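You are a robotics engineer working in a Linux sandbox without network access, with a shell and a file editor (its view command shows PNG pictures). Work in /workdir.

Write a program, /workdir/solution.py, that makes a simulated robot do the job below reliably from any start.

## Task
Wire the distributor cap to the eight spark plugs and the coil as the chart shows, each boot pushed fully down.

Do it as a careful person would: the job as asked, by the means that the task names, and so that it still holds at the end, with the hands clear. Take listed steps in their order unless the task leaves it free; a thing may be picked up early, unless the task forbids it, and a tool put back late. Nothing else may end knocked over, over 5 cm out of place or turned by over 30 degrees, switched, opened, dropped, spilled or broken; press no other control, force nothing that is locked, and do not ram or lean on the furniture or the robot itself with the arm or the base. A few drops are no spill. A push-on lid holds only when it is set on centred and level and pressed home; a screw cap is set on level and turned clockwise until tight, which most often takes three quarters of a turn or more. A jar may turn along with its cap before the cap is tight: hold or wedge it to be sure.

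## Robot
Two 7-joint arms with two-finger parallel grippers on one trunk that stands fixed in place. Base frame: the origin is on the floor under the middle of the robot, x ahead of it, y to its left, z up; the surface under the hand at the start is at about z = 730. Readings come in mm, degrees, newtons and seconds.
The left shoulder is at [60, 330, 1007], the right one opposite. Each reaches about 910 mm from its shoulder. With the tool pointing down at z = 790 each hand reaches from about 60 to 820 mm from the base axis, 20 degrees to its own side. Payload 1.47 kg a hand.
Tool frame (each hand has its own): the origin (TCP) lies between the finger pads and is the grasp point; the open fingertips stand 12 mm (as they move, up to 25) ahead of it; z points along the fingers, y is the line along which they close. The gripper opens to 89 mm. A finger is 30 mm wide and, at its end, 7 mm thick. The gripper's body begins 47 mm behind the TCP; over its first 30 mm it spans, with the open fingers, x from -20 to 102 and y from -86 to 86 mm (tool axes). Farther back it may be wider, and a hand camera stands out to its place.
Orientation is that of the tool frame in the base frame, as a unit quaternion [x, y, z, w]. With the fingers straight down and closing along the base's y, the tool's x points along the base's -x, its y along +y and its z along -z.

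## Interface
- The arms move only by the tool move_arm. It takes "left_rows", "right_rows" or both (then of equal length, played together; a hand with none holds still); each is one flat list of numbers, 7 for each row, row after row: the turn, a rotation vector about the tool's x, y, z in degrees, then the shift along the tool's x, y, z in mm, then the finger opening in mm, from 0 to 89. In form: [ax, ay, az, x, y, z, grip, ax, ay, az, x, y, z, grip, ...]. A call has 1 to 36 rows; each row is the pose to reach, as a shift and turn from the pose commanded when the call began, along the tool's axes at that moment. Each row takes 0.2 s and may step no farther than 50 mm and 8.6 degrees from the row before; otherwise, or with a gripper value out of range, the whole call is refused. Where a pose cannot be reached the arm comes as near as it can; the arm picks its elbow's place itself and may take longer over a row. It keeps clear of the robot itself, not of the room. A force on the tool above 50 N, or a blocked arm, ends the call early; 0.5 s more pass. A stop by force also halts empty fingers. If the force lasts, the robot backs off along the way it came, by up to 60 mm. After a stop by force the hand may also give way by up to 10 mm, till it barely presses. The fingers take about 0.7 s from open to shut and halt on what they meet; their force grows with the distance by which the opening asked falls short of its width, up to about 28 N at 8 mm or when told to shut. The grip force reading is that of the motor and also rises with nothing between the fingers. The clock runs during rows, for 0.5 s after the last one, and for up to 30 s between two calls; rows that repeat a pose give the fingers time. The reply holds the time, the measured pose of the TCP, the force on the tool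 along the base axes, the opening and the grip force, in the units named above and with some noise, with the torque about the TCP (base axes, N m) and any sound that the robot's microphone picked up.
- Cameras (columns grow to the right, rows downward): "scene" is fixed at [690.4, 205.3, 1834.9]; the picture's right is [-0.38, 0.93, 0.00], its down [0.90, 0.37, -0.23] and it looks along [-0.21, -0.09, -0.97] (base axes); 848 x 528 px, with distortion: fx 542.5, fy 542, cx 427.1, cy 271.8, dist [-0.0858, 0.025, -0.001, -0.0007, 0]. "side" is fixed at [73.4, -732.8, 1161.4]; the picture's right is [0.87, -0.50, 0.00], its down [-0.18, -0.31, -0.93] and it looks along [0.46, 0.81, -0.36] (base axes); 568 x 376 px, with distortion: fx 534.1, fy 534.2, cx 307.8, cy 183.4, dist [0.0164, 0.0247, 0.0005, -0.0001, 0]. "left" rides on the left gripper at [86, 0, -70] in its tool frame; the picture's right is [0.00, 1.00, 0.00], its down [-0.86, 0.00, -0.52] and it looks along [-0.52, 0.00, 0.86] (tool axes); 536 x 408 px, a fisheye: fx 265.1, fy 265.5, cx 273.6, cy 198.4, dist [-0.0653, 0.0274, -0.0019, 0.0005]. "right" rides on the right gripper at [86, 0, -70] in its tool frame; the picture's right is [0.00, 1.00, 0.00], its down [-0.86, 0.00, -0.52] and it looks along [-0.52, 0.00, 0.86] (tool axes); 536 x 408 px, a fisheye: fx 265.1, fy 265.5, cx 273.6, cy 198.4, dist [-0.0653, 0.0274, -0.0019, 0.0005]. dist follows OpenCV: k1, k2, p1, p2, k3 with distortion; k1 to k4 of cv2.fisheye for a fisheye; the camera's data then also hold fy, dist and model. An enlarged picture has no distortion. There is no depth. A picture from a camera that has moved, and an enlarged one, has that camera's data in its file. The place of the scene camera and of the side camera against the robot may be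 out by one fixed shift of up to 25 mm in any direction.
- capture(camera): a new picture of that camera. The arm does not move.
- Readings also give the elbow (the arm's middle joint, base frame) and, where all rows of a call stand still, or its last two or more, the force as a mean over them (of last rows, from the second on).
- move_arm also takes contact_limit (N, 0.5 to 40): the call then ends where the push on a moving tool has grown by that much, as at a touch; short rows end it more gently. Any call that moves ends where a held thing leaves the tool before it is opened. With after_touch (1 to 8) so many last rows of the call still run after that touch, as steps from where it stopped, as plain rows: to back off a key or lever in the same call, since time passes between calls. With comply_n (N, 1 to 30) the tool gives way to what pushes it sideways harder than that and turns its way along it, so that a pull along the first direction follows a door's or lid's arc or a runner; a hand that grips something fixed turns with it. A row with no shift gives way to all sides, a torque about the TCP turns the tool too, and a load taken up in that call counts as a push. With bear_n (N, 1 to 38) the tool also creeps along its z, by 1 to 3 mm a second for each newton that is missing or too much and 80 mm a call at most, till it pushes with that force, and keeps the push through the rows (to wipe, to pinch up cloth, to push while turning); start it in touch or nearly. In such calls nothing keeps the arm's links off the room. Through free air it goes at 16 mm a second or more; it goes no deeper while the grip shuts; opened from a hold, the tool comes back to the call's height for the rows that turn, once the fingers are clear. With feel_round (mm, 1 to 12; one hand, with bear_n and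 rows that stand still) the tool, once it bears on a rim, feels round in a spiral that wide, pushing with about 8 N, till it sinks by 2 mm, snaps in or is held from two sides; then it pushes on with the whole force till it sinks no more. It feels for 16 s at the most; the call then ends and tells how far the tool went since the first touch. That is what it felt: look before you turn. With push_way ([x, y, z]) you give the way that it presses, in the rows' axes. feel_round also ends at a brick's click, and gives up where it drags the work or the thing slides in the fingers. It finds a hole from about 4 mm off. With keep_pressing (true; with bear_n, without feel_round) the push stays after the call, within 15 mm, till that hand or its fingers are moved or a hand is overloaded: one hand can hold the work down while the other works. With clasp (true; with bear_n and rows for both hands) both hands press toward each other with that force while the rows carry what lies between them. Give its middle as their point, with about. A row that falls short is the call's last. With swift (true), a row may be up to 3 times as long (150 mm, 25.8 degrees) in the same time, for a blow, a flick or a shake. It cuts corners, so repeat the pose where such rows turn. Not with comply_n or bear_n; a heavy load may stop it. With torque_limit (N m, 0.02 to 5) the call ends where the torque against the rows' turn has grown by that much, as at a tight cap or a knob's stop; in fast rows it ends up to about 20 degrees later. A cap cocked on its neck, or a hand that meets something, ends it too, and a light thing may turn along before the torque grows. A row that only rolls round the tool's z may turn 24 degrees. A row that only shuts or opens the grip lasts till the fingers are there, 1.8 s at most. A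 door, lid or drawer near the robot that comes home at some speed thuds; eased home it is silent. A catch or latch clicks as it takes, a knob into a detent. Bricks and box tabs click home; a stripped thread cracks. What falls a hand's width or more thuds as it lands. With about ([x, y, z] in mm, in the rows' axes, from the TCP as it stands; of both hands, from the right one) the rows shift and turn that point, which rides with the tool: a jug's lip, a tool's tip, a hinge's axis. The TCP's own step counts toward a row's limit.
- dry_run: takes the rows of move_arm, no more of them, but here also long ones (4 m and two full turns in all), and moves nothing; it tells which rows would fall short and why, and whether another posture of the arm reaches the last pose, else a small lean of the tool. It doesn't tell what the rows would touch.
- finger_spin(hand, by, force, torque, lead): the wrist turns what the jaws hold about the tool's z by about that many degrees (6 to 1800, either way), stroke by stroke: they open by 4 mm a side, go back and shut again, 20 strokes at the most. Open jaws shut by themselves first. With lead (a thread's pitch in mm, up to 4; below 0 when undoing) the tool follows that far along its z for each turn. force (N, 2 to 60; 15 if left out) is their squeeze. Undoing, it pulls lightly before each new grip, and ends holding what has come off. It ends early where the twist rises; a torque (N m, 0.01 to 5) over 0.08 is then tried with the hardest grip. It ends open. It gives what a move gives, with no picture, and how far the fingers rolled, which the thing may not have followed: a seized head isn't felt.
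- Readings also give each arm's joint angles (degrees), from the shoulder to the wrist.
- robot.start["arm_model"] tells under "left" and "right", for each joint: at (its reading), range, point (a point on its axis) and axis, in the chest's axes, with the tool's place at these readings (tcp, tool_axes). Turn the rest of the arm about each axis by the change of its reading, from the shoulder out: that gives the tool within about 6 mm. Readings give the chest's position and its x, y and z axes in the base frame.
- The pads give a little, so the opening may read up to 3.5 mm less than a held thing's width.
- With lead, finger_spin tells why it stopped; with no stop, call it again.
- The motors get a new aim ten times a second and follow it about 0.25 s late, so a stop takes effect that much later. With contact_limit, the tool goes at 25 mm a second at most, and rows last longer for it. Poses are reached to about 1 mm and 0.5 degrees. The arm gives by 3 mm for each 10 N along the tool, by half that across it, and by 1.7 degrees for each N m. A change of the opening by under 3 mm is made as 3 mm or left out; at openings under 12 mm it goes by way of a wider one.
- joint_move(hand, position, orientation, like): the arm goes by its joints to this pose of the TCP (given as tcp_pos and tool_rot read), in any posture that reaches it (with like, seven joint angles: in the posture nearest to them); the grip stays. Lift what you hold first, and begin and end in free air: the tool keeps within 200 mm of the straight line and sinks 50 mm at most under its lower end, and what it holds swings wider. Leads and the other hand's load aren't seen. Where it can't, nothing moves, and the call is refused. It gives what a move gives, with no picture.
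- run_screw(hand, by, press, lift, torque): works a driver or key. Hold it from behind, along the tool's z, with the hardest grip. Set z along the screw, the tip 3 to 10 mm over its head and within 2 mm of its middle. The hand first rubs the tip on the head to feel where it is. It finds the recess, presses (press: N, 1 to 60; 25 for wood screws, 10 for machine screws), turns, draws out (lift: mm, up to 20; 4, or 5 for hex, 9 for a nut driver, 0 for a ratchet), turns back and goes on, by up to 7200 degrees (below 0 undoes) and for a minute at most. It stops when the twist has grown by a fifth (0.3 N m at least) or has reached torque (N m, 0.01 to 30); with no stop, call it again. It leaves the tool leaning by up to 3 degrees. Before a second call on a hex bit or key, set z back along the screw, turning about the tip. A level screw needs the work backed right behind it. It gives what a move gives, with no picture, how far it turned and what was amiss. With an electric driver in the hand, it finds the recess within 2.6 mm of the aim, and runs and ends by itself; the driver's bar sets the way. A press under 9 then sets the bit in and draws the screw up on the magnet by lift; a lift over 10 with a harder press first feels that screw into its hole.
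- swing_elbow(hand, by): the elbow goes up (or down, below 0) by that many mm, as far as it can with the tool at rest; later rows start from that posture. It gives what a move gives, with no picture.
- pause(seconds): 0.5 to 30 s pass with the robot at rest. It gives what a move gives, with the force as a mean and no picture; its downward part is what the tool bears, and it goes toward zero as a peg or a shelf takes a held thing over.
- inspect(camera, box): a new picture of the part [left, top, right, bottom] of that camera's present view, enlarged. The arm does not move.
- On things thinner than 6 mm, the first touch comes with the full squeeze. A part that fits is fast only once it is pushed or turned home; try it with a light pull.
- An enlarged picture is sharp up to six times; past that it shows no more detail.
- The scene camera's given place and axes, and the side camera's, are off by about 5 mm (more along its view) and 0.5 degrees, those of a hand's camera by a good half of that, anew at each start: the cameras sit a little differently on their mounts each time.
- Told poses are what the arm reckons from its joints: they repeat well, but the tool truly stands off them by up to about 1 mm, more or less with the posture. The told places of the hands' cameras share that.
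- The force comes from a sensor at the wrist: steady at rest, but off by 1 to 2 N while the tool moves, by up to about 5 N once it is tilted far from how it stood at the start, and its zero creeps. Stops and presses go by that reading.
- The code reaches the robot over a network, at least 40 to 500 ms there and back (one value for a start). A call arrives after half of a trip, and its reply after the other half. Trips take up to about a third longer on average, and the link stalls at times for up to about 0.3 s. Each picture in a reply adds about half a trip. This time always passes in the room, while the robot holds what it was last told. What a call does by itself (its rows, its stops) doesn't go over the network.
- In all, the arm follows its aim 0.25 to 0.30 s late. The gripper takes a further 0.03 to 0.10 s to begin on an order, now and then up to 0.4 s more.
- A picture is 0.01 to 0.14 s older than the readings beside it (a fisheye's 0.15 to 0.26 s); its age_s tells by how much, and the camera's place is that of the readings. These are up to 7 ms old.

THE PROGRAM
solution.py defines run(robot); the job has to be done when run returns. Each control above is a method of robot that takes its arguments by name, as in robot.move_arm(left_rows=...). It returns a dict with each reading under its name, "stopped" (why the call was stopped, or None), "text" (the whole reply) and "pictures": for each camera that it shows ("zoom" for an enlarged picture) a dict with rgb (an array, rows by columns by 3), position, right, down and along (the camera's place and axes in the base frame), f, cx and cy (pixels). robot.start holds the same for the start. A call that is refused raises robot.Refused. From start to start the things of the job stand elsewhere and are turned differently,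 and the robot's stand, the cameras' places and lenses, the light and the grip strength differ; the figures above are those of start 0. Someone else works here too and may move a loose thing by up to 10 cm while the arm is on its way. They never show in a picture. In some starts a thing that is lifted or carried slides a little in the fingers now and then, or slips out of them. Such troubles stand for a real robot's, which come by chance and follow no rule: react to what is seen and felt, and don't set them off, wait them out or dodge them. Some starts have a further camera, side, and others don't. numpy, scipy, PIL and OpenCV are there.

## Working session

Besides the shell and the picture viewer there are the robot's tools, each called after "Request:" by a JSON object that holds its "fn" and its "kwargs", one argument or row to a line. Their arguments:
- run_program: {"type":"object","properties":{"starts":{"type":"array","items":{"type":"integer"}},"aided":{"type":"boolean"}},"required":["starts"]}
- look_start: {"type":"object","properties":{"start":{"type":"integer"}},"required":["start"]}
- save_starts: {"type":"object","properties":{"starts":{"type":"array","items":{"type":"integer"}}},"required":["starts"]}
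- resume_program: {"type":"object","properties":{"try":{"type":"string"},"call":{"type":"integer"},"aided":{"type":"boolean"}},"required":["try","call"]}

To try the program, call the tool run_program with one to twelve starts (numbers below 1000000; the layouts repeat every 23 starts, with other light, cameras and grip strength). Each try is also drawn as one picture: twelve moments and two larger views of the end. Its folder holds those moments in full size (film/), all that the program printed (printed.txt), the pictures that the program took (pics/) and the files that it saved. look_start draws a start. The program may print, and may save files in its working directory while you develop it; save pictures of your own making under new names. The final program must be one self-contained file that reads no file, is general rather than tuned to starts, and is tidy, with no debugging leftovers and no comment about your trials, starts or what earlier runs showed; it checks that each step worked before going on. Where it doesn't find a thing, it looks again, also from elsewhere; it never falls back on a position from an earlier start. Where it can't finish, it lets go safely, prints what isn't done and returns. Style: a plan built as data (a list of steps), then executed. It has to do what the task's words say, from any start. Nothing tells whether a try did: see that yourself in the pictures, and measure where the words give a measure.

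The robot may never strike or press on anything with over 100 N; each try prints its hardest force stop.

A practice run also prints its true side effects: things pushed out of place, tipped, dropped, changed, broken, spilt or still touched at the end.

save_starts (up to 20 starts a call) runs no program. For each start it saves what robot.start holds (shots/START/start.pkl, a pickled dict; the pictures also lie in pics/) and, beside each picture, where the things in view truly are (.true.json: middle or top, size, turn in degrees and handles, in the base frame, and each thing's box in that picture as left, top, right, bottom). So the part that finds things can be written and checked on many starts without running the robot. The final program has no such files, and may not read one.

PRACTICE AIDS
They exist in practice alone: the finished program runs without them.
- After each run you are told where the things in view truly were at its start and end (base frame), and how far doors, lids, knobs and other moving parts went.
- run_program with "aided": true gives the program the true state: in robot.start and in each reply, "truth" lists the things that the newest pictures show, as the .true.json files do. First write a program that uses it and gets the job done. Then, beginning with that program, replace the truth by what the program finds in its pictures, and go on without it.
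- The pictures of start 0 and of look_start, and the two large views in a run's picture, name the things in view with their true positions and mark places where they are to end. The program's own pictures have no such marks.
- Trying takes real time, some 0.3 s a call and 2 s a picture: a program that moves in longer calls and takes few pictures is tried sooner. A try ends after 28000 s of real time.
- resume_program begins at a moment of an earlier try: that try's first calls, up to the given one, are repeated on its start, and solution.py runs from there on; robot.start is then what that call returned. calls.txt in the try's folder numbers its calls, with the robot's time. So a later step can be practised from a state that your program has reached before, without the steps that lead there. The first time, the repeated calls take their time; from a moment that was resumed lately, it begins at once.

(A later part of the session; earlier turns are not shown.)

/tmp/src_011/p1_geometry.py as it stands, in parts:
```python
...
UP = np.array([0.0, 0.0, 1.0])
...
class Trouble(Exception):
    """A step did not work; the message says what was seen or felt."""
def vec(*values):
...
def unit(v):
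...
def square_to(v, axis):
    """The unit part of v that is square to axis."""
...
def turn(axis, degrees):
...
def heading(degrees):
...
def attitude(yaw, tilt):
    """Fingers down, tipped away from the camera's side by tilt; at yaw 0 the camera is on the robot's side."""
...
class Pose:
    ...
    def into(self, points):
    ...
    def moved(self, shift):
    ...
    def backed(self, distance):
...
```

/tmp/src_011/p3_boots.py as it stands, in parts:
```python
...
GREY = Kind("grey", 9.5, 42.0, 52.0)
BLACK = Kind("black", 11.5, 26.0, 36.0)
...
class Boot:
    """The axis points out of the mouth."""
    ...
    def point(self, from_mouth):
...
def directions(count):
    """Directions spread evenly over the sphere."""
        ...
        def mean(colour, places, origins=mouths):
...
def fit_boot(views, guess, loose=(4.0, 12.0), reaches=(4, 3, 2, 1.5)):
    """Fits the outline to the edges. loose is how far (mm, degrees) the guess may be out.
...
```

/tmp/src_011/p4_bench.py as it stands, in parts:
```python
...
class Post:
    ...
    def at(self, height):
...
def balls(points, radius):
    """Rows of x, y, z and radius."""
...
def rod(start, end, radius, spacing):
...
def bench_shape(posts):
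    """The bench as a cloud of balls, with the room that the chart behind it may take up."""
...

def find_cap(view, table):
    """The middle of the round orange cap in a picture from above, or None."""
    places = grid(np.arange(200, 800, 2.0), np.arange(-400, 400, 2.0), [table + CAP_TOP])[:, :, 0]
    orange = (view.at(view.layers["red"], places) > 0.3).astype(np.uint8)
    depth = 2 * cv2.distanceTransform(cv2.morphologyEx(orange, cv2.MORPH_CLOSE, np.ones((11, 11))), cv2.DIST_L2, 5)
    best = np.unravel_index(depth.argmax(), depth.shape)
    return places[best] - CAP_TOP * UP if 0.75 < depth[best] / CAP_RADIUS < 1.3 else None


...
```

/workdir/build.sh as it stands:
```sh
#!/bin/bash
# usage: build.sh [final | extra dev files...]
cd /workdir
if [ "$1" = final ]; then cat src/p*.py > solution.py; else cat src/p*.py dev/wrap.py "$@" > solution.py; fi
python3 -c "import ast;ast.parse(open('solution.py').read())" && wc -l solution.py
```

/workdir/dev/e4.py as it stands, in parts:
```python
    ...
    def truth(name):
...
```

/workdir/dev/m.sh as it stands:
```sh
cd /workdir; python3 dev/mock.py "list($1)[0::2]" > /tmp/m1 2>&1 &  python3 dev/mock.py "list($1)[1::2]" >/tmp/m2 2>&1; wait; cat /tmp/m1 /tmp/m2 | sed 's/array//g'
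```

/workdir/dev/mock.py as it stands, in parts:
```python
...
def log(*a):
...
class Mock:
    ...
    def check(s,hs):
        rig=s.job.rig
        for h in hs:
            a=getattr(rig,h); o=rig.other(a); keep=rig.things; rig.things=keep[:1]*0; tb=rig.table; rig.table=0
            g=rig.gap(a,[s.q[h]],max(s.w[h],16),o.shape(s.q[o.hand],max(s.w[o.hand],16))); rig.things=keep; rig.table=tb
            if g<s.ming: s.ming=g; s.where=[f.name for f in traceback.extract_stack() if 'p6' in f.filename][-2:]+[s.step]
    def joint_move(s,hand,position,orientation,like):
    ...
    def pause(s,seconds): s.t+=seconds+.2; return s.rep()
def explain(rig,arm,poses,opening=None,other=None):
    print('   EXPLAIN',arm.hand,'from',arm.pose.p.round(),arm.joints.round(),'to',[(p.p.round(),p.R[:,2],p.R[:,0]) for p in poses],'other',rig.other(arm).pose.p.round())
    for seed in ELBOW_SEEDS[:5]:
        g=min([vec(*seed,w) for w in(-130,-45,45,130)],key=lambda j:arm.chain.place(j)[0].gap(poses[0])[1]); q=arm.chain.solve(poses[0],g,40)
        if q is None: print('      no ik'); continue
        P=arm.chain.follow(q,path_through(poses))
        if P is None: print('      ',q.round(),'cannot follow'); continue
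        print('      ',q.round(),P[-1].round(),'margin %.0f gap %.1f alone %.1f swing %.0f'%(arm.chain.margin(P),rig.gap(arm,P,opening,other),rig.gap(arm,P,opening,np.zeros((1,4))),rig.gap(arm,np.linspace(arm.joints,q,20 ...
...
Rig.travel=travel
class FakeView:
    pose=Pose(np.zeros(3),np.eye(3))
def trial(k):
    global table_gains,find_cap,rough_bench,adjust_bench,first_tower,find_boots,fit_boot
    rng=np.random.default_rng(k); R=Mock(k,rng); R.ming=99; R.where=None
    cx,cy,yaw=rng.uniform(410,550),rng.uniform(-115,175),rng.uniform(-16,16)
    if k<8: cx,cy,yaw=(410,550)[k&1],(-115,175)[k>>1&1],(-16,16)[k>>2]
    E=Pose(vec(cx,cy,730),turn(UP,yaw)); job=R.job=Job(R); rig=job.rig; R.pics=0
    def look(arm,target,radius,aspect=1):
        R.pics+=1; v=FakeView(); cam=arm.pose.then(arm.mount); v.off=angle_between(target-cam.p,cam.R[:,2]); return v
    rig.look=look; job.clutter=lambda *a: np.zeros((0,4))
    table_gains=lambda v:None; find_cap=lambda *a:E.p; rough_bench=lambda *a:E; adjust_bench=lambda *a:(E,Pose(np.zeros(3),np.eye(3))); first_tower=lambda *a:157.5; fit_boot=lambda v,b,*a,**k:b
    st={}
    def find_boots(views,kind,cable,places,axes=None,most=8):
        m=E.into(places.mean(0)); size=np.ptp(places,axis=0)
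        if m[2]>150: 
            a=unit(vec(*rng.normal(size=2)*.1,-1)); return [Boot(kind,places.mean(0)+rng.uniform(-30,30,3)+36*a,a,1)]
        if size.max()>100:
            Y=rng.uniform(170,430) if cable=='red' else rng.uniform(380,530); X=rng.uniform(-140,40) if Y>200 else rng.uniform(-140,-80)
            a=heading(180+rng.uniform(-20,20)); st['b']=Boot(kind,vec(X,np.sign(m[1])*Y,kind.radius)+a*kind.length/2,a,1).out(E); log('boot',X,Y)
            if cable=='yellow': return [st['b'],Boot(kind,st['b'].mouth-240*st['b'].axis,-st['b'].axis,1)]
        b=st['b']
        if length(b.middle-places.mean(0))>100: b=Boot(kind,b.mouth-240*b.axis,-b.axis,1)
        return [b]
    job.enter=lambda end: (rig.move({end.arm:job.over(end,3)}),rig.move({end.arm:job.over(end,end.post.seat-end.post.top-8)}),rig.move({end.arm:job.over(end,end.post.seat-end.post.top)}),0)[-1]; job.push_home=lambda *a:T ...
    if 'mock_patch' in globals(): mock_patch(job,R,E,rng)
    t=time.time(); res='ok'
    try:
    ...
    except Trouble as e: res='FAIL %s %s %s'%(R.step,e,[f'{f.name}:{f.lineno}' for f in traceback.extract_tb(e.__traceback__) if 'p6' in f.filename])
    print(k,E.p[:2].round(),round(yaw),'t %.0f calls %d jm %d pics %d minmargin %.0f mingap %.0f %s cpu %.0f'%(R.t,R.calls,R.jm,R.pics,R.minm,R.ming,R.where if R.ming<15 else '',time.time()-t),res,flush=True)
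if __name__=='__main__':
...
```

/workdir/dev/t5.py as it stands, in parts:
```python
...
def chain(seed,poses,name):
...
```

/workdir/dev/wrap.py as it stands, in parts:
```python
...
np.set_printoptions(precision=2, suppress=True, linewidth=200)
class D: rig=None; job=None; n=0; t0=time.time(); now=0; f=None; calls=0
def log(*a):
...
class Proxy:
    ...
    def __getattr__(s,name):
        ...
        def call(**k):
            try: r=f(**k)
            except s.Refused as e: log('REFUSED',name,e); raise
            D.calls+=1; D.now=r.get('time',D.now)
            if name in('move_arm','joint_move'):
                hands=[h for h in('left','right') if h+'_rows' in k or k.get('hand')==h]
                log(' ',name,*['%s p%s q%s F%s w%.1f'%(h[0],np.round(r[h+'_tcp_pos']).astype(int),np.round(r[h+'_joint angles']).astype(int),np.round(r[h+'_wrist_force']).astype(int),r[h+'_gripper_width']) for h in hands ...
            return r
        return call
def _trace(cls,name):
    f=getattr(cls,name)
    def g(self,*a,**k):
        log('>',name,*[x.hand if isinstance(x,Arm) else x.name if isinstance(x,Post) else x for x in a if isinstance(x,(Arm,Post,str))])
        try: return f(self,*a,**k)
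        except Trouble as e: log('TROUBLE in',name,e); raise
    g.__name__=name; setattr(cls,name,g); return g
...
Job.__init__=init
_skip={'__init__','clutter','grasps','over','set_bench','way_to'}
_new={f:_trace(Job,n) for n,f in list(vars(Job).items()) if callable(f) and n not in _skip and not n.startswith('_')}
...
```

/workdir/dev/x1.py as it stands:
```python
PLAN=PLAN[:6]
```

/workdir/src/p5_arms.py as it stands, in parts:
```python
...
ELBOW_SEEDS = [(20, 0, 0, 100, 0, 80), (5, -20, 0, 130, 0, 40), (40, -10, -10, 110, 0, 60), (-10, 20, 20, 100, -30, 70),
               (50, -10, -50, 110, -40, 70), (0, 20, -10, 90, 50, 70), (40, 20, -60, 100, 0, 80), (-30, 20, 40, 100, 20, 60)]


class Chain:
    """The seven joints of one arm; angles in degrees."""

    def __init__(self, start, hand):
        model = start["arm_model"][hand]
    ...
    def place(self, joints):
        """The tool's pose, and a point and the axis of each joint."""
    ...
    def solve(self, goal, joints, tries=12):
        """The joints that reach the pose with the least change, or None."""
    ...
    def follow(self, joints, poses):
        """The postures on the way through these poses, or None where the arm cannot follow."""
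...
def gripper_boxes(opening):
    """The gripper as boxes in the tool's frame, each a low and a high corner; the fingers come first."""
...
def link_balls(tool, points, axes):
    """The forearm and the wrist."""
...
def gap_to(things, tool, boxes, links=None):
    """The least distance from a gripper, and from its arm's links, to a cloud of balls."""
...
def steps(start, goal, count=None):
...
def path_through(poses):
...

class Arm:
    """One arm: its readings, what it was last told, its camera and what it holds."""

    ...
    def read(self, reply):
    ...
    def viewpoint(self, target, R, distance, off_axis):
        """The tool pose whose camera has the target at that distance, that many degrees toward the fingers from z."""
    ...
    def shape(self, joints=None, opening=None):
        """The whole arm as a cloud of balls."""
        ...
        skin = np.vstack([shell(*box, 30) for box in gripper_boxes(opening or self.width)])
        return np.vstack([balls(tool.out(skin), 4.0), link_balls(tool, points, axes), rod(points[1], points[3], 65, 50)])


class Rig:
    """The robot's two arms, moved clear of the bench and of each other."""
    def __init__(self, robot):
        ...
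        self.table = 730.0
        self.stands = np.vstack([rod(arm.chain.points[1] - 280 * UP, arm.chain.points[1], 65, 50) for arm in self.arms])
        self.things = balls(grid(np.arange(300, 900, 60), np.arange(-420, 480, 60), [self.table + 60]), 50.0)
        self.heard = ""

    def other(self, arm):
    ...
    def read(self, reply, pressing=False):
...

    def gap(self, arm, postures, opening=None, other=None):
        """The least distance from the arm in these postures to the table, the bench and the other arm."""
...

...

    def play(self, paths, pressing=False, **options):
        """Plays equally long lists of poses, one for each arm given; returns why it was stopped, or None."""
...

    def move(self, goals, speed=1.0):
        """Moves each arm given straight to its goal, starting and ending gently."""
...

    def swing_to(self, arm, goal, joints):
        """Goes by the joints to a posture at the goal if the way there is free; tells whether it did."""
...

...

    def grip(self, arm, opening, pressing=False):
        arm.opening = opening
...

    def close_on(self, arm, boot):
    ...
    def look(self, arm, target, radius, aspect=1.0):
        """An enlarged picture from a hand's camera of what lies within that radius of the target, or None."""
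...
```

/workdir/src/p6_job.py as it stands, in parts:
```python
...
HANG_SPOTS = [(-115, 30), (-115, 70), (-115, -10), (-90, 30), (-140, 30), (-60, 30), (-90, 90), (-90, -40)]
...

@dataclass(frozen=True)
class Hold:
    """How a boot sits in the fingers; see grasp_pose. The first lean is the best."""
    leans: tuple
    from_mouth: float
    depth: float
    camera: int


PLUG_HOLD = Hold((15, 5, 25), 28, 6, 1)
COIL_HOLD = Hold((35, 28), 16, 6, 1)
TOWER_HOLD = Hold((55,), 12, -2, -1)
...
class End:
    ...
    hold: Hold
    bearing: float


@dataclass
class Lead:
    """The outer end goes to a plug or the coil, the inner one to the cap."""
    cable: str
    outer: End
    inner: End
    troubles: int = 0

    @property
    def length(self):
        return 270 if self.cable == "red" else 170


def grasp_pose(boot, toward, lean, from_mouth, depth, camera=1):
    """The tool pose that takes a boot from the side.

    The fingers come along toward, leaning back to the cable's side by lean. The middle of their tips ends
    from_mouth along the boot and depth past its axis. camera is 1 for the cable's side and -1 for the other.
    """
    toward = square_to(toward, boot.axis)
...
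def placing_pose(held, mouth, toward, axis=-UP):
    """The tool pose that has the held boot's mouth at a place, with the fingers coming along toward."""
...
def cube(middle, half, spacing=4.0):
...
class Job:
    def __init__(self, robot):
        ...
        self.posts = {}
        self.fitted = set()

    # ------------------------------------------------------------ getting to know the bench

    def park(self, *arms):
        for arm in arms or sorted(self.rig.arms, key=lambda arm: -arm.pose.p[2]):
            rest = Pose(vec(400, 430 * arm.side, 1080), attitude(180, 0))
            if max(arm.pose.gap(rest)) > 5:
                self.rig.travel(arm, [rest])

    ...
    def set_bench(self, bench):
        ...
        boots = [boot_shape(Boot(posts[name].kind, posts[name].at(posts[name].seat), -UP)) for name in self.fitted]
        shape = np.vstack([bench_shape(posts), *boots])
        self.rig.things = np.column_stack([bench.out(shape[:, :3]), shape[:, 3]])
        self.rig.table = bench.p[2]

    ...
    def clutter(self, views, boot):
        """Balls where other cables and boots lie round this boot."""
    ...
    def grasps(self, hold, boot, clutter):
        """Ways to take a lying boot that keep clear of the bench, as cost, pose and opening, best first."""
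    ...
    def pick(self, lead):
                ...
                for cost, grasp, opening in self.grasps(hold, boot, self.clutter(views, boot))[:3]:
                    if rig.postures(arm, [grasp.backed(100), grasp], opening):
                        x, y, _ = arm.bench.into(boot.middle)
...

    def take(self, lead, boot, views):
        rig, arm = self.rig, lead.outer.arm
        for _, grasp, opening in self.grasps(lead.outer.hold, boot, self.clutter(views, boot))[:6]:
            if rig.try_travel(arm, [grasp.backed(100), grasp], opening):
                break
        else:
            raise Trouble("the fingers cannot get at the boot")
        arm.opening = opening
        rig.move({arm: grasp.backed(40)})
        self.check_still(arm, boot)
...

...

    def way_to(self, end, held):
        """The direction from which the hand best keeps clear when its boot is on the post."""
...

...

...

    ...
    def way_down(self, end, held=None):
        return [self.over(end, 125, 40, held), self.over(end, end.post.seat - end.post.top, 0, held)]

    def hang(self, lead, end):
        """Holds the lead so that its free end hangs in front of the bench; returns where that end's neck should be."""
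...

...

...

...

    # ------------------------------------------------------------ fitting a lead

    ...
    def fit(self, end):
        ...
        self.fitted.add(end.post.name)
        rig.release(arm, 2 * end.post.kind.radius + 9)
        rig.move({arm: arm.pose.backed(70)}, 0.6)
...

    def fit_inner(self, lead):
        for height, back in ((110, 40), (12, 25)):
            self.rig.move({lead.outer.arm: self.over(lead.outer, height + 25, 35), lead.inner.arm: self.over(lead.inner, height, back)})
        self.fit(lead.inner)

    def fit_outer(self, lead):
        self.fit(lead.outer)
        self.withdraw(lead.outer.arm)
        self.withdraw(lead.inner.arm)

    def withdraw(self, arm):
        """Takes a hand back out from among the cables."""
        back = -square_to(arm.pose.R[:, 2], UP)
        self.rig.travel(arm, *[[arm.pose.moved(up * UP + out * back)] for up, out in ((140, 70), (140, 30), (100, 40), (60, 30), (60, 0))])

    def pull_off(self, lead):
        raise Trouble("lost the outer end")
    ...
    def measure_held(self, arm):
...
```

```bash
cd /workdir && python3 - <<'E'
s=open('src/p5_arms.py').read()
a=s.index("    def gap(self, arm, postures"); b=s.index("    def play(self, paths")
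s=s[:a]+'''    def gap(self, arm, postures, opening=None, others=None):
        """The least distance from the arm in these postures to the table, the bench and the other arm or other things."""
        boxes = gripper_boxes(opening or arm.width)
        corners = np.array([corner for box in boxes for corner in product(*box.T)])
        things = np.vstack([self.things, self.stands, self.other(arm).shape() if others is None else others])
        least = 60.0
        for joints in postures:
            tool, points, axes = arm.chain.place(joints)
            links = link_balls(tool, points, axes)
            least = min(least, gap_to(things, tool, boxes, links), tool.out(corners)[:, 2].min() - self.table,
                        (links[:, 2] - links[:, 3]).min() - self.table)
        return least

    def ease(self, arm, joints, route):
        """How freely the arm goes from a posture along a route; below zero, it cannot."""
        soon = path_through(route.poses)
        postures = arm.chain.follow(joints, soon + path_through([soon[-1], *route.later]))
        if postures is None:
            return -100.0
        margin = arm.chain.margin(postures) - 3
        if margin < 0:
            return margin
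        gap = min(self.gap(arm, postures[:len(soon)], route.opening, route.others),
                  self.gap(arm, postures[len(soon):], route.opening, NOTHING))
        return gap - 1 if gap < -1 else min(margin, 22) + min(gap + 1, 8)

    def postures(self, arm, route):
        """Postures at a route's first pose from which the arm can follow it, each with its ease, best first."""
        found = []
        for seed in ELBOW_SEEDS:
            guesses = [vec(*seed, wrist) for wrist in (-130, -45, 45, 130)]
            guess = min(guesses, key=lambda joints: arm.chain.place(joints)[0].gap(route.poses[0])[1])
            joints = arm.chain.solve(route.poses[0], guess, 40)
            if joints is not None and all(abs(joints - other).max() > 8 for _, other in found):
                found.append((self.ease(arm, joints, route), joints))
        return sorted((item for item in found if item[0] >= 0), key=lambda item: -item[0])

'''+s[b:]
a=s.index("    def swing_to(self"); b=s.index("    def grip(self")
s=s[:a]+'''    def is_free(self, arm, postures, wanted):
        """Whether the way keeps the wanted gap, cables included, or at least the gap that it has at its ends."""
        others = np.vstack([self.other(arm).shape(), self.cables])
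        gaps = [self.gap(arm, part, None, others) for part in (postures, [postures[0], postures[-1]])]
        return gaps[0] > min(wanted, gaps[1] - 1)

    def swing_to(self, arm, *postures):
        """Goes by the joints through these postures if the way is high and free; tells whether it did."""
        postures = [arm.joints, *postures]
        goals = [arm.chain.place(joints)[0] for joints in postures]
        way = np.vstack([np.linspace(a, b, int(abs(b - a).max() / 6) + 2) for a, b in zip(postures, postures[1:])])
        if min(goal.p[2] for goal in goals) < self.table + 150 or not self.is_free(arm, way, 15) or self.gap(arm, way) < 10:
            return False
        for goal, joints in zip(goals[1:], postures[1:]):
            try:
                stopped = self.read(self.robot.joint_move(
                    hand=arm.hand, position=goal.p.tolist(), orientation=Rotation.from_matrix(goal.R).as_quat().tolist(),
                    like=joints.tolist()))
            except self.robot.Refused:
                return False
            if stopped:
                raise Trouble(f"the {arm.hand} arm did not arrive: {stopped}")
        return True

    def try_travel(self, arm, route, detour=False):
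        """Takes the arm to a route's first pose, in a posture from which it can follow it; tells whether it did."""
        goal = route.poses[0]
        way = arm.chain.follow(arm.joints, steps(arm.pose, goal))
        straight = -1
        if way and arm.chain.margin(way) > min(3, arm.chain.margin(arm.joints) - 1) and self.is_free(arm, [arm.joints, *way], 6):
            straight = self.ease(arm, way[-1], route)
        if straight < 20:
            for ease, joints in self.postures(arm, route):
                if straight < 0 or ease > straight + 6:
                    if self.swing_to(arm, joints) or (detour and any(self.swing_to(arm, via, joints) for via in arm.detours(joints))):
                        straight = 0
                        break
        if straight >= 0 and max(arm.pose.gap(goal)) > 1:
            self.move({arm: goal})
        return straight >= 0

    def travel(self, arm, routes):
        """Takes the arm to the start of the first route that it can follow, and returns that route."""
        reachable = []
        for route in routes:
            if self.try_travel(arm, route):
                return route
            if self.postures(arm, route):
                reachable.append(route)
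                if len(reachable) == 3:
                    break
        for _ in range(2 if reachable else 0):
            self.rise(arm)
            for detour, route in product((False, True), reachable):
                if self.try_travel(arm, route, detour):
                    return route
        raise Trouble(f"the {arm.hand} arm finds no free way")

    def rise(self, arm):
        """Takes the hand higher and back or toward its own side, if it can."""
        back, aside = -square_to(arm.pose.R[:, 2], UP), vec(0, arm.side, 0)
        for up, out in product((130, 80, 40), (60 * back + 40 * aside, 80 * aside, 60 * back, 0 * back, 60 * heading(0))):
            goal = arm.pose.moved(up * UP + out)
            way = arm.chain.follow(arm.joints, steps(arm.pose, goal))
            if way and self.gap(arm, way) >= min(self.gap(arm, [arm.joints]), 10) - 1:
                return self.move({arm: goal})

    def view(self, arm, target, R, distance, radius, aspect=1.0, off_axis=22.0):
        """Takes the camera to a view of the target in that attitude, or as near to it as can be, and looks."""
        toward_shoulder = unit(np.cross(target - arm.chain.points[1], UP))
        sight = R @ turn((0, 1, 0), -off_axis) @ UP
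        changes = sorted(product((0, 12, 25, 38), (0, 35, 70), (0, 25, -25, 60, -60, 180)), key=lambda c: 4 * c[0] + c[1] + abs(c[2]))
        self.travel(arm, [Route([arm.viewpoint(target, turn(toward_shoulder, lean) @ turn(sight, roll) @ R, distance + farther, off_axis)])
                          for lean, farther, roll in changes])
        return self.look(arm, target, radius, aspect)

'''+s[b:]
s=s.replace('''class Arm:
''','''@dataclass
class Route:
    """Poses for one arm. At the later ones the other arm will have moved on; others, if given, stand in for it."""
    poses: list
    later: list = ()
    opening: float = None
    others: np.ndarray = None


class Arm:
''')
s=s.replace("return np.vstack([balls(tool.out(skin), 4.0), link_balls(tool, points, axes), rod(points[1], points[3], 65, 50)])",
"""return np.vstack([balls(tool.out(skin), 12.0), link_balls(tool, points, axes) + (0, 0, 0, 8), rod(points[1], points[3], 73, 50)])

    def detours(self, goal):
        \"\"\"Postures to go through where the direct way to the goal is not free.\"\"\"
        random = np.random.default_rng(0)
        middle = (self.joints + goal) / 2
        return [np.clip(middle + random.normal(size=7) * spread, self.chain.low + 8, self.chain.high - 8) for spread in range(10, 40)]""")
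s=s.replace("arm.chain.points[1], 65, 50) for arm in self.arms])","arm.chain.points[1], 73, 50) for arm in self.arms])")
s=s.replace('''        self.heard = ""
''','''        self.cables = NOTHING
        self.heard = ""
''')
s=s.replace('''

class Chain:''','''NOTHING = np.zeros((0, 4))


class Chain:''',1).replace("(-30, 20, 40, 100, 20, 60)]NOTHING","(-30, 20, 40, 100, 20, 60)]\nNOTHING")
open('src/p5_arms.py','w').write(s)

s=open('src/p6_job.py').read()
s=s.replace('''            rest = Pose(vec(400, 430 * arm.side, 1080), attitude(180, 0))
            if max(arm.pose.gap(rest)) > 5:
                self.rig.travel(arm, [rest])''','''            self.rig.travel(arm, [Route([Pose(vec(400, 430 * arm.side, 1080), attitude(180, 0))])])''')
s=s.replace("rig.postures(arm, [grasp.backed(100), grasp], opening)","rig.postures(arm, Route([grasp.backed(100), grasp], opening=opening))")
s=s.replace('''        for _, grasp, opening in self.grasps(lead.outer.hold, boot, self.clutter(views, boot))[:6]:
            if rig.try_travel(arm, [grasp.backed(100), grasp], opening):
                break
        else:
            raise Trouble("the fingers cannot get at the boot")
        arm.opening = opening
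''','''        grasps = self.grasps(lead.outer.hold, boot, self.clutter(views, boot))[:12]
        route = rig.travel(arm, [Route([grasp.backed(100), grasp], opening=opening) for _, grasp, opening in grasps])
        grasp, arm.opening = route.poses[-1], route.opening
''')
s=s.replace('''    bearing: float

''','''    bearing: float
    way: np.ndarray = None

    def grasp(self, boot):
        """The pose that takes this end's boot where it hangs."""
        return grasp_pose(boot, self.arm.bench.R @ heading(self.bearing), self.hold.leans[0], self.hold.from_mouth, self.hold.depth, self.hold.camera)

    @property
    def held(self):
        """How the boot sits in the hand, or will sit once it is taken."""
        upright = Boot(self.post.kind, np.zeros(3), -UP)
        return self.arm.held or upright.into(self.grasp(upright))

    def over(self, height, back=0.0):
        """The pose with the boot's mouth that high over the post's tip and that far short of it."""
        return placing_pose(self.held, self.arm.bench.out(self.post.at(self.post.top + height)) - back * self.way, self.way)

    def way_down(self):
        seat = self.over(self.post.seat - self.post.top)
        return [self.over(125, 40), self.over(20, 30), self.over(12), seat, seat.backed(70), seat.backed(70).moved(70 * UP)]

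''')
a=s.index("    def way_to(self"); b=s.index("    def hang(self")
s=s[:a]+'''    def choose_way(self, end, others):
        """Sets the direction from which the hand comes to its post; returns the arm's shape there."""
        rig, arm, post = self.rig, end.arm, end.post
        opening = 2 * post.kind.radius + 3
        seat = arm.bench.out(post.at(post.seat))
        near = np.vstack([rig.things, rig.cables[rig.cables[:, 2] < rig.table + 160]])
        near = near[length(near[:, :2] - seat[:2]) > 12]
        choices = []
        for change in range(-50, 51, 10):
            end.way = arm.bench.R @ heading(end.bearing + change)
            poses = end.way_down()
            for ease, joints in rig.postures(arm, Route(poses, opening=opening, others=NOTHING))[:1]:
                joints = arm.chain.follow(joints, path_through(poses[:4]))[-1]
                room = 2 * min(gap_to(near, poses[3], gripper_boxes(opening)), 3) + min(gap_to(others, poses[2], gripper_boxes(opening)), 5)
                choices.append((ease / 2 + room - abs(change) / 8, end.way, joints))
        if not choices:
            raise Trouble(f"the {arm.hand} arm cannot get at {post.name}")
        _, end.way, joints = max(choices, key=lambda item: item[0])
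        log("   way", post.name, round(float(np.degrees(np.arctan2(*(end.way @ arm.bench.R)[1::-1])) - end.bearing)), [round(c[0]) for c in choices])
        return arm.shape(joints, opening)

'''+s[b:]
a=s.index("    def hang(self"); b=s.index("    # ------------------------------------------------------------ fitting a lead")
s=s[:a]+'''    def hang(self, lead, end, free):
        """Holds the lead by one end so that the free one hangs in front of the bench; returns how it should hang."""
        rig, arm = self.rig, end.arm
        inward = -arm.side * arm.bench.R[:, 1]
        axis = -UP * heading(40)[0] - inward * heading(40)[1]
        sag = 97 * inward - (lead.length - 70) * UP

        def hanging(x, y):
            neck = arm.bench.out((x, arm.side * y, 260))
            pose = placing_pose(arm.held, neck - sag + arm.held.kind.length * axis, arm.bench.R @ heading(end.bearing), axis)
            return pose, Boot(free.post.kind, neck - free.post.kind.length * UP, -UP)

        def routes():
            for x, y in np.roll(HANG_SPOTS, -lead.troubles, 0):
                pose, boot = hanging(x, y)
                if rig.postures(free.arm, self.catching_route(free, boot, NOTHING)):
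                    yield Route([pose], end.way_down(), 2 * end.post.kind.radius)

        if abs(arm.bench.into(arm.pose.p)[1]) > 180 and arm.pose.p[2] < rig.table + 200:
            rig.travel(arm, [Route([hanging(x, y)[0]]) for x, y in product((-115, -60, -170, 0), (220, 170, 120))])
        rig.travel(arm, routes())
        self.measure_held(arm)
        neck = arm.held.out(arm.pose).point(arm.held.kind.length) + sag
        return Boot(free.post.kind, neck - free.post.kind.length * UP, -UP)

    def catching_route(self, end, boot, others=None):
        grasp = end.grasp(boot)
        return Route([grasp.backed(70), grasp], end.way_down(), 2 * boot.kind.radius, others)

    def catch(self, lead, holding, end):
        """Lets the free end of a lead hang from one hand, and takes it with the other."""
        rig, arm, kind = self.rig, end.arm, end.post.kind
        rig.grip(arm, 89)
        self.park(arm)
        self.choose_way(lead.outer, self.choose_way(lead.inner, NOTHING))
        boot = self.hang(lead, holding, end)

        def views_of(yaws, distance, radius):
            return [rig.view(arm, boot.middle, turn(UP, yaw * arm.side) @ end.grasp(boot).R, distance, radius) for yaw in yaws]

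        views = views_of((15, -25), 250, 85)
        axes = directions(400)
        found = find_boots(views, kind, lead.cable, cube(boot.point(kind.length), 60), axes[axes[:, 2] < -0.6])
        if not found:
            raise Trouble("the hanging boot does not show")
        boot = fit_boot(views, found[0])
        boot = fit_boot(views_of((-25, 15), 200, 40), boot)
        if boot.score < 0.4:
            raise Trouble("the hanging boot does not show clearly")
        arm.opening = 50
        grasp = rig.travel(arm, [self.catching_route(end, boot)]).poses[-1]
        rig.move({arm: grasp}, 0.6)
        rig.look(arm, boot.middle, 40)
        rig.close_on(arm, boot)
        self.measure_held(arm)

'''+s[b:]
s=s.replace("self.over(end, ","end.over(").replace("self.over(lead.outer, ","lead.outer.over(").replace("self.over(lead.inner, ","lead.inner.over(")
a=s.index("    def fit_inner(self"); b=s.index("    def pull_off(self")
s=s[:a]+'''    def fit_inner(self, lead):
        outer, inner = lead.outer, lead.inner
        for height, back in ((125, 40), (20, 30)):
            self.rig.move({outer.arm: outer.over(height, back), inner.arm: inner.over(height, back)})
        self.fit(inner)

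    def fit_outer(self, lead):
        self.fit(lead.outer)
        self.arches.append((lead.inner.post, lead.outer.post, lead.length))
        self.set_bench(lead.outer.arm.bench)
        for arm in (lead.outer.arm, lead.inner.arm):
            self.rig.rise(arm)

'''+s[b:]
s=s.replace('''        self.fitted = set()
''','''        self.fitted = set()
        self.arches = []
''')
s=s.replace('''        shape = np.vstack([bench_shape(posts), *boots])
        self.rig.things = np.column_stack([bench.out(shape[:, :3]), shape[:, 3]])
''','''        shapes = np.vstack([bench_shape(posts), *boots]), np.vstack([NOTHING, *[arch_shape(*arch) for arch in self.arches]])
        self.rig.things, self.rig.cables = (np.column_stack([bench.out(shape[:, :3]), shape[:, 3]]) for shape in shapes)
''')
s=s.replace("2 * end.post.kind.radius + 9)","2 * end.post.kind.radius + 7)")
open('src/p6_job.py','w').write(s)

s=open('src/p4_bench.py').read()
s=s.replace('''def find_cap(''','''def arch_shape(one, other, cable_length):
    """A fitted lead's cable, taken as half an ellipse between the necks of its boots."""
    start, end = (post.at(post.seat + post.kind.length) for post in (one, other))
    half = length(end - start) / 2
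    rise = np.sqrt(max(2 * (cable_length / np.pi) ** 2 - half ** 2, 900))
    return balls([start + (end - start) * (1 - cos) / 2 + rise * sin * UP for cos, sin, _ in map(heading, range(0, 181, 5))], 4.0)


def find_cap(''')
open('src/p4_bench.py','w').write(s)

s=open('dev/mock.py').read()
s=s.replace("job.over(end,","end.over(")
s=s.replace("        if length(b.middle-places.mean(0))>100:","        if size.max()<100 and length(b.middle-places.mean(0))>100:")
a=s.index("def explain"); b=s.index("class FakeView")
s=s[:a]+'''def explain(rig,arm,route):
    poses=route.poses
    print('   EXPLAIN',arm.hand,'from',arm.pose.p.round(),arm.joints.round(),'to',[(p.p.round(),p.R[:,2],p.R[:,0]) for p in poses[:1]],len(poses),len(route.later),'other',rig.other(arm).pose.p.round(),[f.name for f in traceback.extract_stack() if 'p6' in f.filename])
    for seed in ELBOW_SEEDS[:4]:
        g=min([vec(*seed,w) for w in(-130,-45,45,130)],key=lambda j:arm.chain.place(j)[0].gap(poses[0])[1]); q=arm.chain.solve(poses[0],g,40)
        if q is None: print('      no ik'); continue
        P=arm.chain.follow(q,path_through(list(poses)+list(route.later)))
        if P is None: print('      ',q.round(),'cannot follow'); continue
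        print('      ',q.round(),P[-1].round(),'margin %.0f ease %.1f gap %.1f alone %.1f swing %.0f'%(arm.chain.margin(P),rig.ease(arm,q,route),rig.gap(arm,P,route.opening),rig.gap(arm,P,route.opening,NOTHING),rig.gap(arm,np.linspace(arm.joints,q,20))))
_travel=Rig.travel
def travel(rig,arm,routes):
    p0,q0=arm.pose,arm.joints
    if os.environ.get('X'): routes=list(routes)
    try: return _travel(rig,arm,routes)
    except Trouble:
        if os.environ.get('X'):
            if routes: explain(rig,arm,routes[0])
            else: print('no routes')
        raise
Rig.travel=travel
'''+s[b:]
s=s.replace("g=rig.gap(a,[s.q[h]]","g=12+rig.gap(a,[s.q[h]]").replace("R.ming<15","R.ming<20")
s=s.replace("rng.uniform(-30,30,3)+36*a","rng.uniform(-15,15,3)+36*a")
open('dev/mock.py','w').write(s)
E
time X=1 bash dev/m.sh "range(16)" | cut -c1-260 | head -120
```

```text
0 [ 410. -115.] -16 t 668 calls 350 jm 14 pics 222 minmargin 10 mingap 23  cpu 33 ok
   EXPLAIN left from [ 225.  179. 1064.] [  67.  -75.   13.  161.  -29.   80. -109.] to [(([ 232.,  197., 1035.]), ([ 0.67, -0.16, -0.73]), ([-0.69,  0.23, -0.68]))] 2 6 other [ 257.   59. 1189.] ['wire', 'catch']
       [  47. -100.   16.  174.   -8.   70. -148.] cannot follow
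       [   7. -116.   29.  172.   33.   80.  175.] cannot follow
       [  55.  -98.   12.  173.  -17.   72. -140.] cannot follow
       [  35. -104.   22.  174.    5.   70. -160.] cannot follow
tower 2 to plug 2: the left arm finds no free way
2 [410. 175.] -16 t 709 calls 359 jm 36 pics 227 minmargin 4 mingap 13 ['wire', 'catch', ['red', 'plug 5', 'tower 5']] cpu 42 ok
   EXPLAIN left from [ 242. -159. 1054.] [ 41.   1.  46. 112. -51.  69. -14.] to [(([ 267., -197., 1042.]), ([ 0.55,  0.22, -0.8 ]), ([-0.79, -0.18, -0.59]))] 2 6 other [ 342. -295. 1189.] ['wire', 'catch']
       [ 55.  27.  38.  79. -49.  96. -71.] [ 34.   5.  39. 116. -43.  66. -71.] margin 49 ease -23.0 gap -22.0 alone 5.2 swing -33
       [ 37.  44.  77.  77. -72. 113. -63.] [ -2.  39.  93. 113. -71.  93. -56.] margin 32 ease -23.0 gap -22.0 alone 5.2 swing -63
       [ 62.  25.  28.  80. -45.  93. -73.] [ 46.   5.  27. 117. -42.  65. -71.] margin 52 ease -22.9 gap -21.9 alone 5.2 swing -27
       [ 44.  34.  58.  78. -59. 103. -67.] [  6.  12.  71. 116. -49.  71. -66.] margin 42 ease -23.1 gap -22.1 alone 5.2 swing -46
tower 8 to plug 8: the left arm finds no free way
   EXPLAIN left from [ 400.  430. 1080.] [ 10. -26. -21. 122.  -9.  83.  -7.] to [(([ 233., -265., 1100.]), ([ 0.49,  0.3 , -0.82]), ([-0.7 , -0.42, -0.57]))] 1 0 other [ 353. -333. 1189.] ['wire', 'catch', 'views_of']
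      no ik
      no ik
      no ik
      no ik
tower 8 to plug 8: the left arm finds no free way
   EXPLAIN left from [ 195. -129. 1037.] [ 30.   2.  69. 120. -63.  82.  30.] to [(([ 233., -157., 1046.]), ([ 0.64,  0.13, -0.75]), ([-0.72, -0.25, -0.65]))] 2 6 other [ 331. -256. 1189.] ['wire', 'catch']
       [ 41.  14.  53.  99. -50.  88. -59.] [ 23.   6.  50. 116. -44.  67. -70.] margin 57 ease -41.0 gap -40.0 alone 5.2 swing -42
       [-32. -21. 109. 102. -22.  72. -77.] [-36. -14. 103. 118. -26.  57. -82.] margin 55 ease -41.0 gap -40.0 alone 5.2 swing -41
       [ 52.  11.  40.  99. -47.  86. -61.] [ 38.   5.  35. 117. -42.  66. -71.] margin 59 ease -41.0 gap -40.0 alone 5.2 swing -41
       [-60. -11. 144. 101. -35.  78. -68.] [-67.  -5. 137. 117. -36.  62. -75.] margin 31 ease -41.1 gap -40.1 alone 5.2 swing -43
tower 8 to plug 8: the left arm finds no free way
   EXPLAIN left from [ 245. -144. 1022.] [ 55.   6.  38. 117. -66.  79.  26.] to [(([ 283., -173., 1030.]), ([ 0.63,  0.17, -0.75]), ([-0.72, -0.22, -0.66]))] 2 6 other [ 366. -288. 1190.] ['wire', 'catch']
       [ 47.  20.  43.  94. -53.  87. -64.] [ 30.   6.  43. 116. -43.  66. -70.] margin 58 ease -15.6 gap -14.6 alone 5.2 swing -24
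       [-94. -15. 175.  95. -40.  79. -71.] [-100.   -4.  172.  117.  -39.   64.  -73.] margin 0 ease -3.0 gap -14.3 alone 5.2 swing -32
       [ 55.  17.  32.  94. -49.  85. -66.] [ 43.   5.  30. 117. -42.  65. -71.] margin 59 ease -15.6 gap -14.6 alone 5.2 swing -22
       [ 32.  28.  65.  93. -62.  96. -60.] [  2.  14.  75. 115. -52.  73. -65.] margin 49 ease -15.6 gap -14.6 alone 5.2 swing -31
tower 8 to plug 8: the left arm finds no free way
   EXPLAIN left from [ 400.  430. 1080.] [ 30. -31. -35. 121. -17.  85.   1.] to [(([ 198., -233., 1101.]), ([ 0.49,  0.3 , -0.82]), ([-0.7 , -0.42, -0.57]))] 1 0 other [ 318. -301. 1190.] ['wire', 'catch', 'views_of']
       [ 78.  47.  38.  35. -60. 123. -63.] [ 78.  47.  38.  35. -60. 123. -63.] margin 15 ease -75.0 gap -74.0 alone 22.7 swing -74
       [-88. -43. 175.  38. -30. 115. -70.] [-88. -43. 175.  38. -30. 115. -70.] margin 0 ease -3.0 gap -81.2 alone 22.9 swing -110
       [ 80.  46.  30.  35. -53. 121. -64.] [ 80.  46.  30.  35. -53. 121. -64.] margin 15 ease -76.2 gap -75.2 alone 22.7 swing -75
       [ 75.  49.  51.  34. -70. 127. -62.] [ 75.  49.  51.  34. -70. 127. -62.] margin 14 ease -73.6 gap -72.6 alone 22.6 swing -73
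tower 8 to plug 8: the left arm finds no free way
4 [ 410. -115.] 16 t 757 calls 378 jm 28 pics 239 minmargin 9 mingap 12 ['catch', 'views_of', ['red', 'plug 8', 'tower 8']] cpu 85 ok
6 [410. 175.] 16 t 669 calls 351 jm 10 pics 222 minmargin 11 mingap 23  cpu 33 ok
   EXPLAIN right from [ 344. -593. 1290.] [-155.    1.  113.   61.   -1.  120.  -42.] to [(([ 252.,  249., 1100.]), ([ 0.54, -0.2 , -0.82]), ([-0.77,  0.29, -0.57]))] 1 0 other [ 357.  336. 1189.] ['wire', 'catch', 'views_of']
       [ 70.  42.  36.  45. -57. 111. -73.] [ 70.  42.  36.  45. -57. 111. -73.] margin 25 ease -13.8 gap -12.8 alone 45.1 swing -13
       [ 66.  45.  49.  44. -66. 115. -72.] [ 66.  45.  49.  44. -66. 115. -72.] margin 24 ease -13.8 gap -12.8 alone 45.2 swing -13
       [ 74.  40.  27.  46. -51. 109. -74.] [ 74.  40.  27.  46. -51. 109. -74.] margin 26 ease -13.7 gap -12.7 alone 45.1 swing -13
       [ 65.  45.  51.  44. -68. 116. -71.] [ 65.  45.  51.  44. -68. 116. -71.] margin 24 ease -13.8 gap -12.8 alone 45.2 swing -13
tower 5 to plug 5: the right arm finds no free way
   EXPLAIN right from [ 430. -522. 1290.] [-162.  -13.  118.   50.   13.  123.  -36.] to [(([ 256.,  289., 1101.]), ([ 0.54, -0.2 , -0.82]), ([-0.77,  0.29, -0.57]))] 1 0 other [ 361.  376. 1190.] ['wire', 'catch', 'views_of']
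      no ik
      no ik
      no ik
      no ik
tower 5 to plug 5: the right arm finds no free way
8 [456. 171.] -6 t 704 calls 363 jm 16 pics 224 minmargin 6 mingap 35  cpu 98 ok
10 [544. -55.] 11 t 694 calls 351 jm 17 pics 222 minmargin 13 mingap 21  cpu 35 ok
12 [445. 160.] -10 t 687 calls 351 jm 15 pics 222 minmargin 10 mingap 12 ['catch', 'views_of', ['red', 'plug 7', 'tower 7']] cpu 35 ok
14 [526. -10.] 6 t 686 calls 353 jm 14 pics 222 minmargin 16 mingap 15 ['wire', 'pick', ['yellow', 'coil', 'centre']] cpu 35 ok
1 [ 550. -115.] -16 t 687 calls 353 jm 25 pics 222 minmargin 15 mingap 37  cpu 39 ok
   EXPLAIN right from [ 391.  252. 1083.] [-91. -52. 129.  38.   8.  92. -91.] to [(([ 393.,  258., 1054.]), ([ 0.46, -0.19, -0.87]), ([-0.84,  0.21, -0.5 ]))] 2 6 other [ 482.  354. 1189.] ['wire', 'catch']
      no ik
      no ik
      no ik
      no ik
tower 3 to plug 3: the right arm finds no free way
   EXPLAIN right from [ 361.  231. 1048.] [ 30.  32.  62.  89. -76.  82. -17.] to [(([ 388.,  267., 1037.]), ([ 0.53, -0.23, -0.81]), ([-0.8 ,  0.17, -0.58]))] 2 6 other [ 482.  354. 1189.] ['wire', 'catch']
      no ik
      no ik
      no ik
      no ik
tower 7 to plug 7: the right arm finds no free way
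   EXPLAIN left from [ 427.  167. 1078.] [  23.  -45.    4.  154.  -16.   29. -140.] to [(([ 436.,  178., 1050.]), ([ 0.61, -0.31, -0.73]), ([-0.74,  0.09, -0.66]))] 2 6 other [ 450.   44. 1189.] ['wire', 'catch']
       [  29.  -43.   -9.  159.   -5.   21. -168.] cannot follow
       [ 11. -43.  11. 157.  27.  24. 169.] cannot follow
       [  37.  -44.  -17.  158.  -19.   22. -158.] cannot follow
       [  24.  -43.   -3.  158.    5.   21. -175.] cannot follow
tower 8 to plug 8: the left arm finds no free way
3 [550. 175.] -16 t 742 calls 371 jm 23 pics 237 minmargin 9 mingap 14 ['wire', 'catch', ['red', 'plug 3', 'tower 3']] cpu 55 ok
5 [ 550. -115.] 16 t 689 calls 352 jm 29 pics 222 minmargin 4 mingap 15 ['catch', 'views_of', ['red', 'plug 8', 'tower 8']] cpu 36 ok
   EXPLAIN right from [ 546. -250. 1280.] [ 23.   9. -14.  55.  -3. 105.  -8.] to [(([ 730., -393.,  837.]), ([ 0.56,  0.33, -0.76]), ([-0.83,  0.18, -0.53]))] 1 0 other [ 400.  430. 1080.] ['wire', 'pick', 'look_closely']
       [ -58.   53.   54.  105.  -30.   13. -175.] [ -58.   53.   54.  105.  -30.   13. -175.] margin 0 ease -3.0 gap 60.0 alone 60.0 swing 60
      no ik
      no ik
       [ -58.   53.   54.  105.  -30.   13. -175.] [ -58.   53.   54.  105.  -30.   13. -175.] margin 0 ease -3.0 gap 60.0 alone 60.0 swing 60
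centre to coil: the right arm finds no free way
7 [550. 175.] 16 t 678 calls 356 jm 14 pics 224 minmargin 13 mingap 24  cpu 35 ok
9 [532. -32.] 3 t 677 calls 350 jm 12 pics 222 minmargin 19 mingap 21  cpu 34 ok
11 [428.  30.] 3 t 680 calls 351 jm 14 pics 222 minmargin 4 mingap 28  cpu 35 ok
13 [531. 133.] 10 t 683 calls 353 jm 13 pics 222 minmargin 4 mingap 22  cpu 35 ok
15 [507. 122.] -5 t 673 calls 351 jm 15 pics 222 minmargin 11 mingap 19 ['catch', 'views_of', ['red', 'plug 3', 'tower 3']] cpu 35 ok
real	6m38.877s
user	11m34.013s
sys	0m0.589s
```

```bash
cd /workdir && python3 - <<'E'
s=open('src/p6_job.py').read()
s=s.replace('''    def grasp(self, boot):
        """The pose that takes this end's boot where it hangs."""
        return grasp_pose(boot, self.arm.bench.R @ heading(self.bearing), self.hold.leans[0], self.hold.from_mouth, self.hold.depth, self.hold.camera)
''','''    def grasp(self, boot, change=0):
        """The pose that takes this end's boot where it hangs."""
        hold, toward = self.hold, self.arm.bench.R @ heading(self.bearing + change)
        return grasp_pose(boot, toward, hold.leans[0], hold.from_mouth, hold.depth, hold.camera)
''')
s=s.replace('''                pose, boot = hanging(x, y)
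                if rig.postures(free.arm, self.catching_route(free, boot, NOTHING)):
                    yield Route([pose], end.way_down(), 2 * end.post.kind.radius)
''','''                pose, boot = hanging(x, y - 0.6 * arm.side * arm.bench.out((x, 0, 0))[1])
                route = Route([pose], end.way_down(), 2 * end.post.kind.radius, NOTHING)
                for _, joints in rig.postures(arm, route)[:1]:
                    if any(rig.postures(free.arm, catching) for catching in self.catching_routes(free, boot, arm.shape(joints))):
                        yield route
''')
s=s.replace('''    def catching_route(self, end, boot, others=None):
        grasp = end.grasp(boot)
        return Route([grasp.backed(70), grasp], end.way_down(), 2 * boot.kind.radius, others)
''','''    def catching_routes(self, end, boot, others=None):
        grasps = [end.grasp(boot, change * end.arm.side) for change in (0, -15, 15, -30, -45)]
        return [Route([grasp.backed(70), grasp], end.way_down(), 2 * boot.kind.radius, others) for grasp in grasps]
''')
s=s.replace("rig.travel(arm, [self.catching_route(end, boot)])","rig.travel(arm, self.catching_routes(end, boot))")
s=s.replace("views = views_of((15, -25), 250, 85)","views = views_of((-35, 5), 250, 85)").replace("views_of((-25, 15), 200, 40)","views_of((12, -28), 200, 40)")
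open('src/p6_job.py','w').write(s)

s=open('dev/wrap.py').read()
s=s.replace("_skip={'__init__','clutter','grasps','over','set_bench','way_to'}","_skip={'__init__','clutter','grasps','set_bench','mouth','next_step','catching_routes','measure_held'}")
s=s.replace("x.name if isinstance(x,Post) else x for x in a if isinstance(x,(Arm,Post,str))","x.name if isinstance(x,Post) else x.post.name if isinstance(x,End) else x for x in a if isinstance(x,(Arm,Post,str,End))")
s=s.replace("            D.calls+=1; D.now=r.get('time',D.now)\n","""            D.calls+=1; D.now=r.get('time',D.now); D.truth=r.get('truth')
            if D.rig and D.rig.left.bench and name=='inspect' and D.truth:
                T=D.truth if isinstance(D.truth,list) else D.truth.get('things',[])
                for a in D.rig.arms:
                    if a.held:
                        c=[a.pose.into(t['centre']) for t in T if 'boot' in t.get('name','') and length(a.pose.into(t['centre']))<50]
                        if c: log('    TRUTH held',a.hand,'mid',a.held.middle,'true',*c)
""")
s=s.replace("class D: rig=None;","class D: truth=None; rig=None;")
s=s.replace("r['stopped'] or ''","r['stopped'] and r['stopped'][:90] or ''")
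s+='''
_wire=Job.wire
'''
s=s.replace("""        try: return f(self,*a,**k)
        except Trouble as e: log('TROUBLE in',name,e); raise""","""        if name in('wire','pick','catch','fit_inner','fit_outer','fit'): checkpoint(self,name,a)
        try: return f(self,*a,**k)
        except Trouble as e: log('TROUBLE in',name,e); raise""")
s=s.replace("def _trace(cls,name):","""import io
class _P(pickle.Pickler):
    def persistent_id(s,o):
        if isinstance(o,Proxy): return 'robot'
        if o is GREY: return 'GREY'
        if o is BLACK: return 'BLACK'
        if isinstance(o,type) and globals().get(o.__name__) is o and o.__module__==Pose.__module__: return o.__name__
class _U(pickle.Unpickler):
    def persistent_load(s,n): return D.robot if n=='robot' else globals()[n]
def checkpoint(job,name,args):
    for a in job.rig.arms: a.lens.rgb=a.lens.hidden=None
    keep=job.rig.things; job.rig.things=None
    with open('ck%04d_%s.pkl'%(D.calls,name),'wb') as f: _P(f).dump((job,name,args,D.calls,D.n,D.step))
    job.rig.things=keep
def restore(robot,data):
    D.robot=Proxy(robot); job,name,args,D.calls,D.n,D.step=_U(io.BytesIO(data)).load(); D.job=job; D.rig=job.rig; job.set_bench(job.rig.right.bench); return job,name,args
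def _trace(cls,name):""")
s=s.replace("        log('>',name,","        if name=='wire': D.step=a\n        log('>',name,").replace("class D: truth=None;","class D: step=None; truth=None;")
open('dev/wrap.py','w').write(s)
E
echo 'PLAN=PLAN[:5]' > dev/x1.py; ./build.sh dev/x1.py; (bash dev/m.sh "range(8)" > /tmp/mock.out 2>&1 &)
```

```text
1475 solution.py
```

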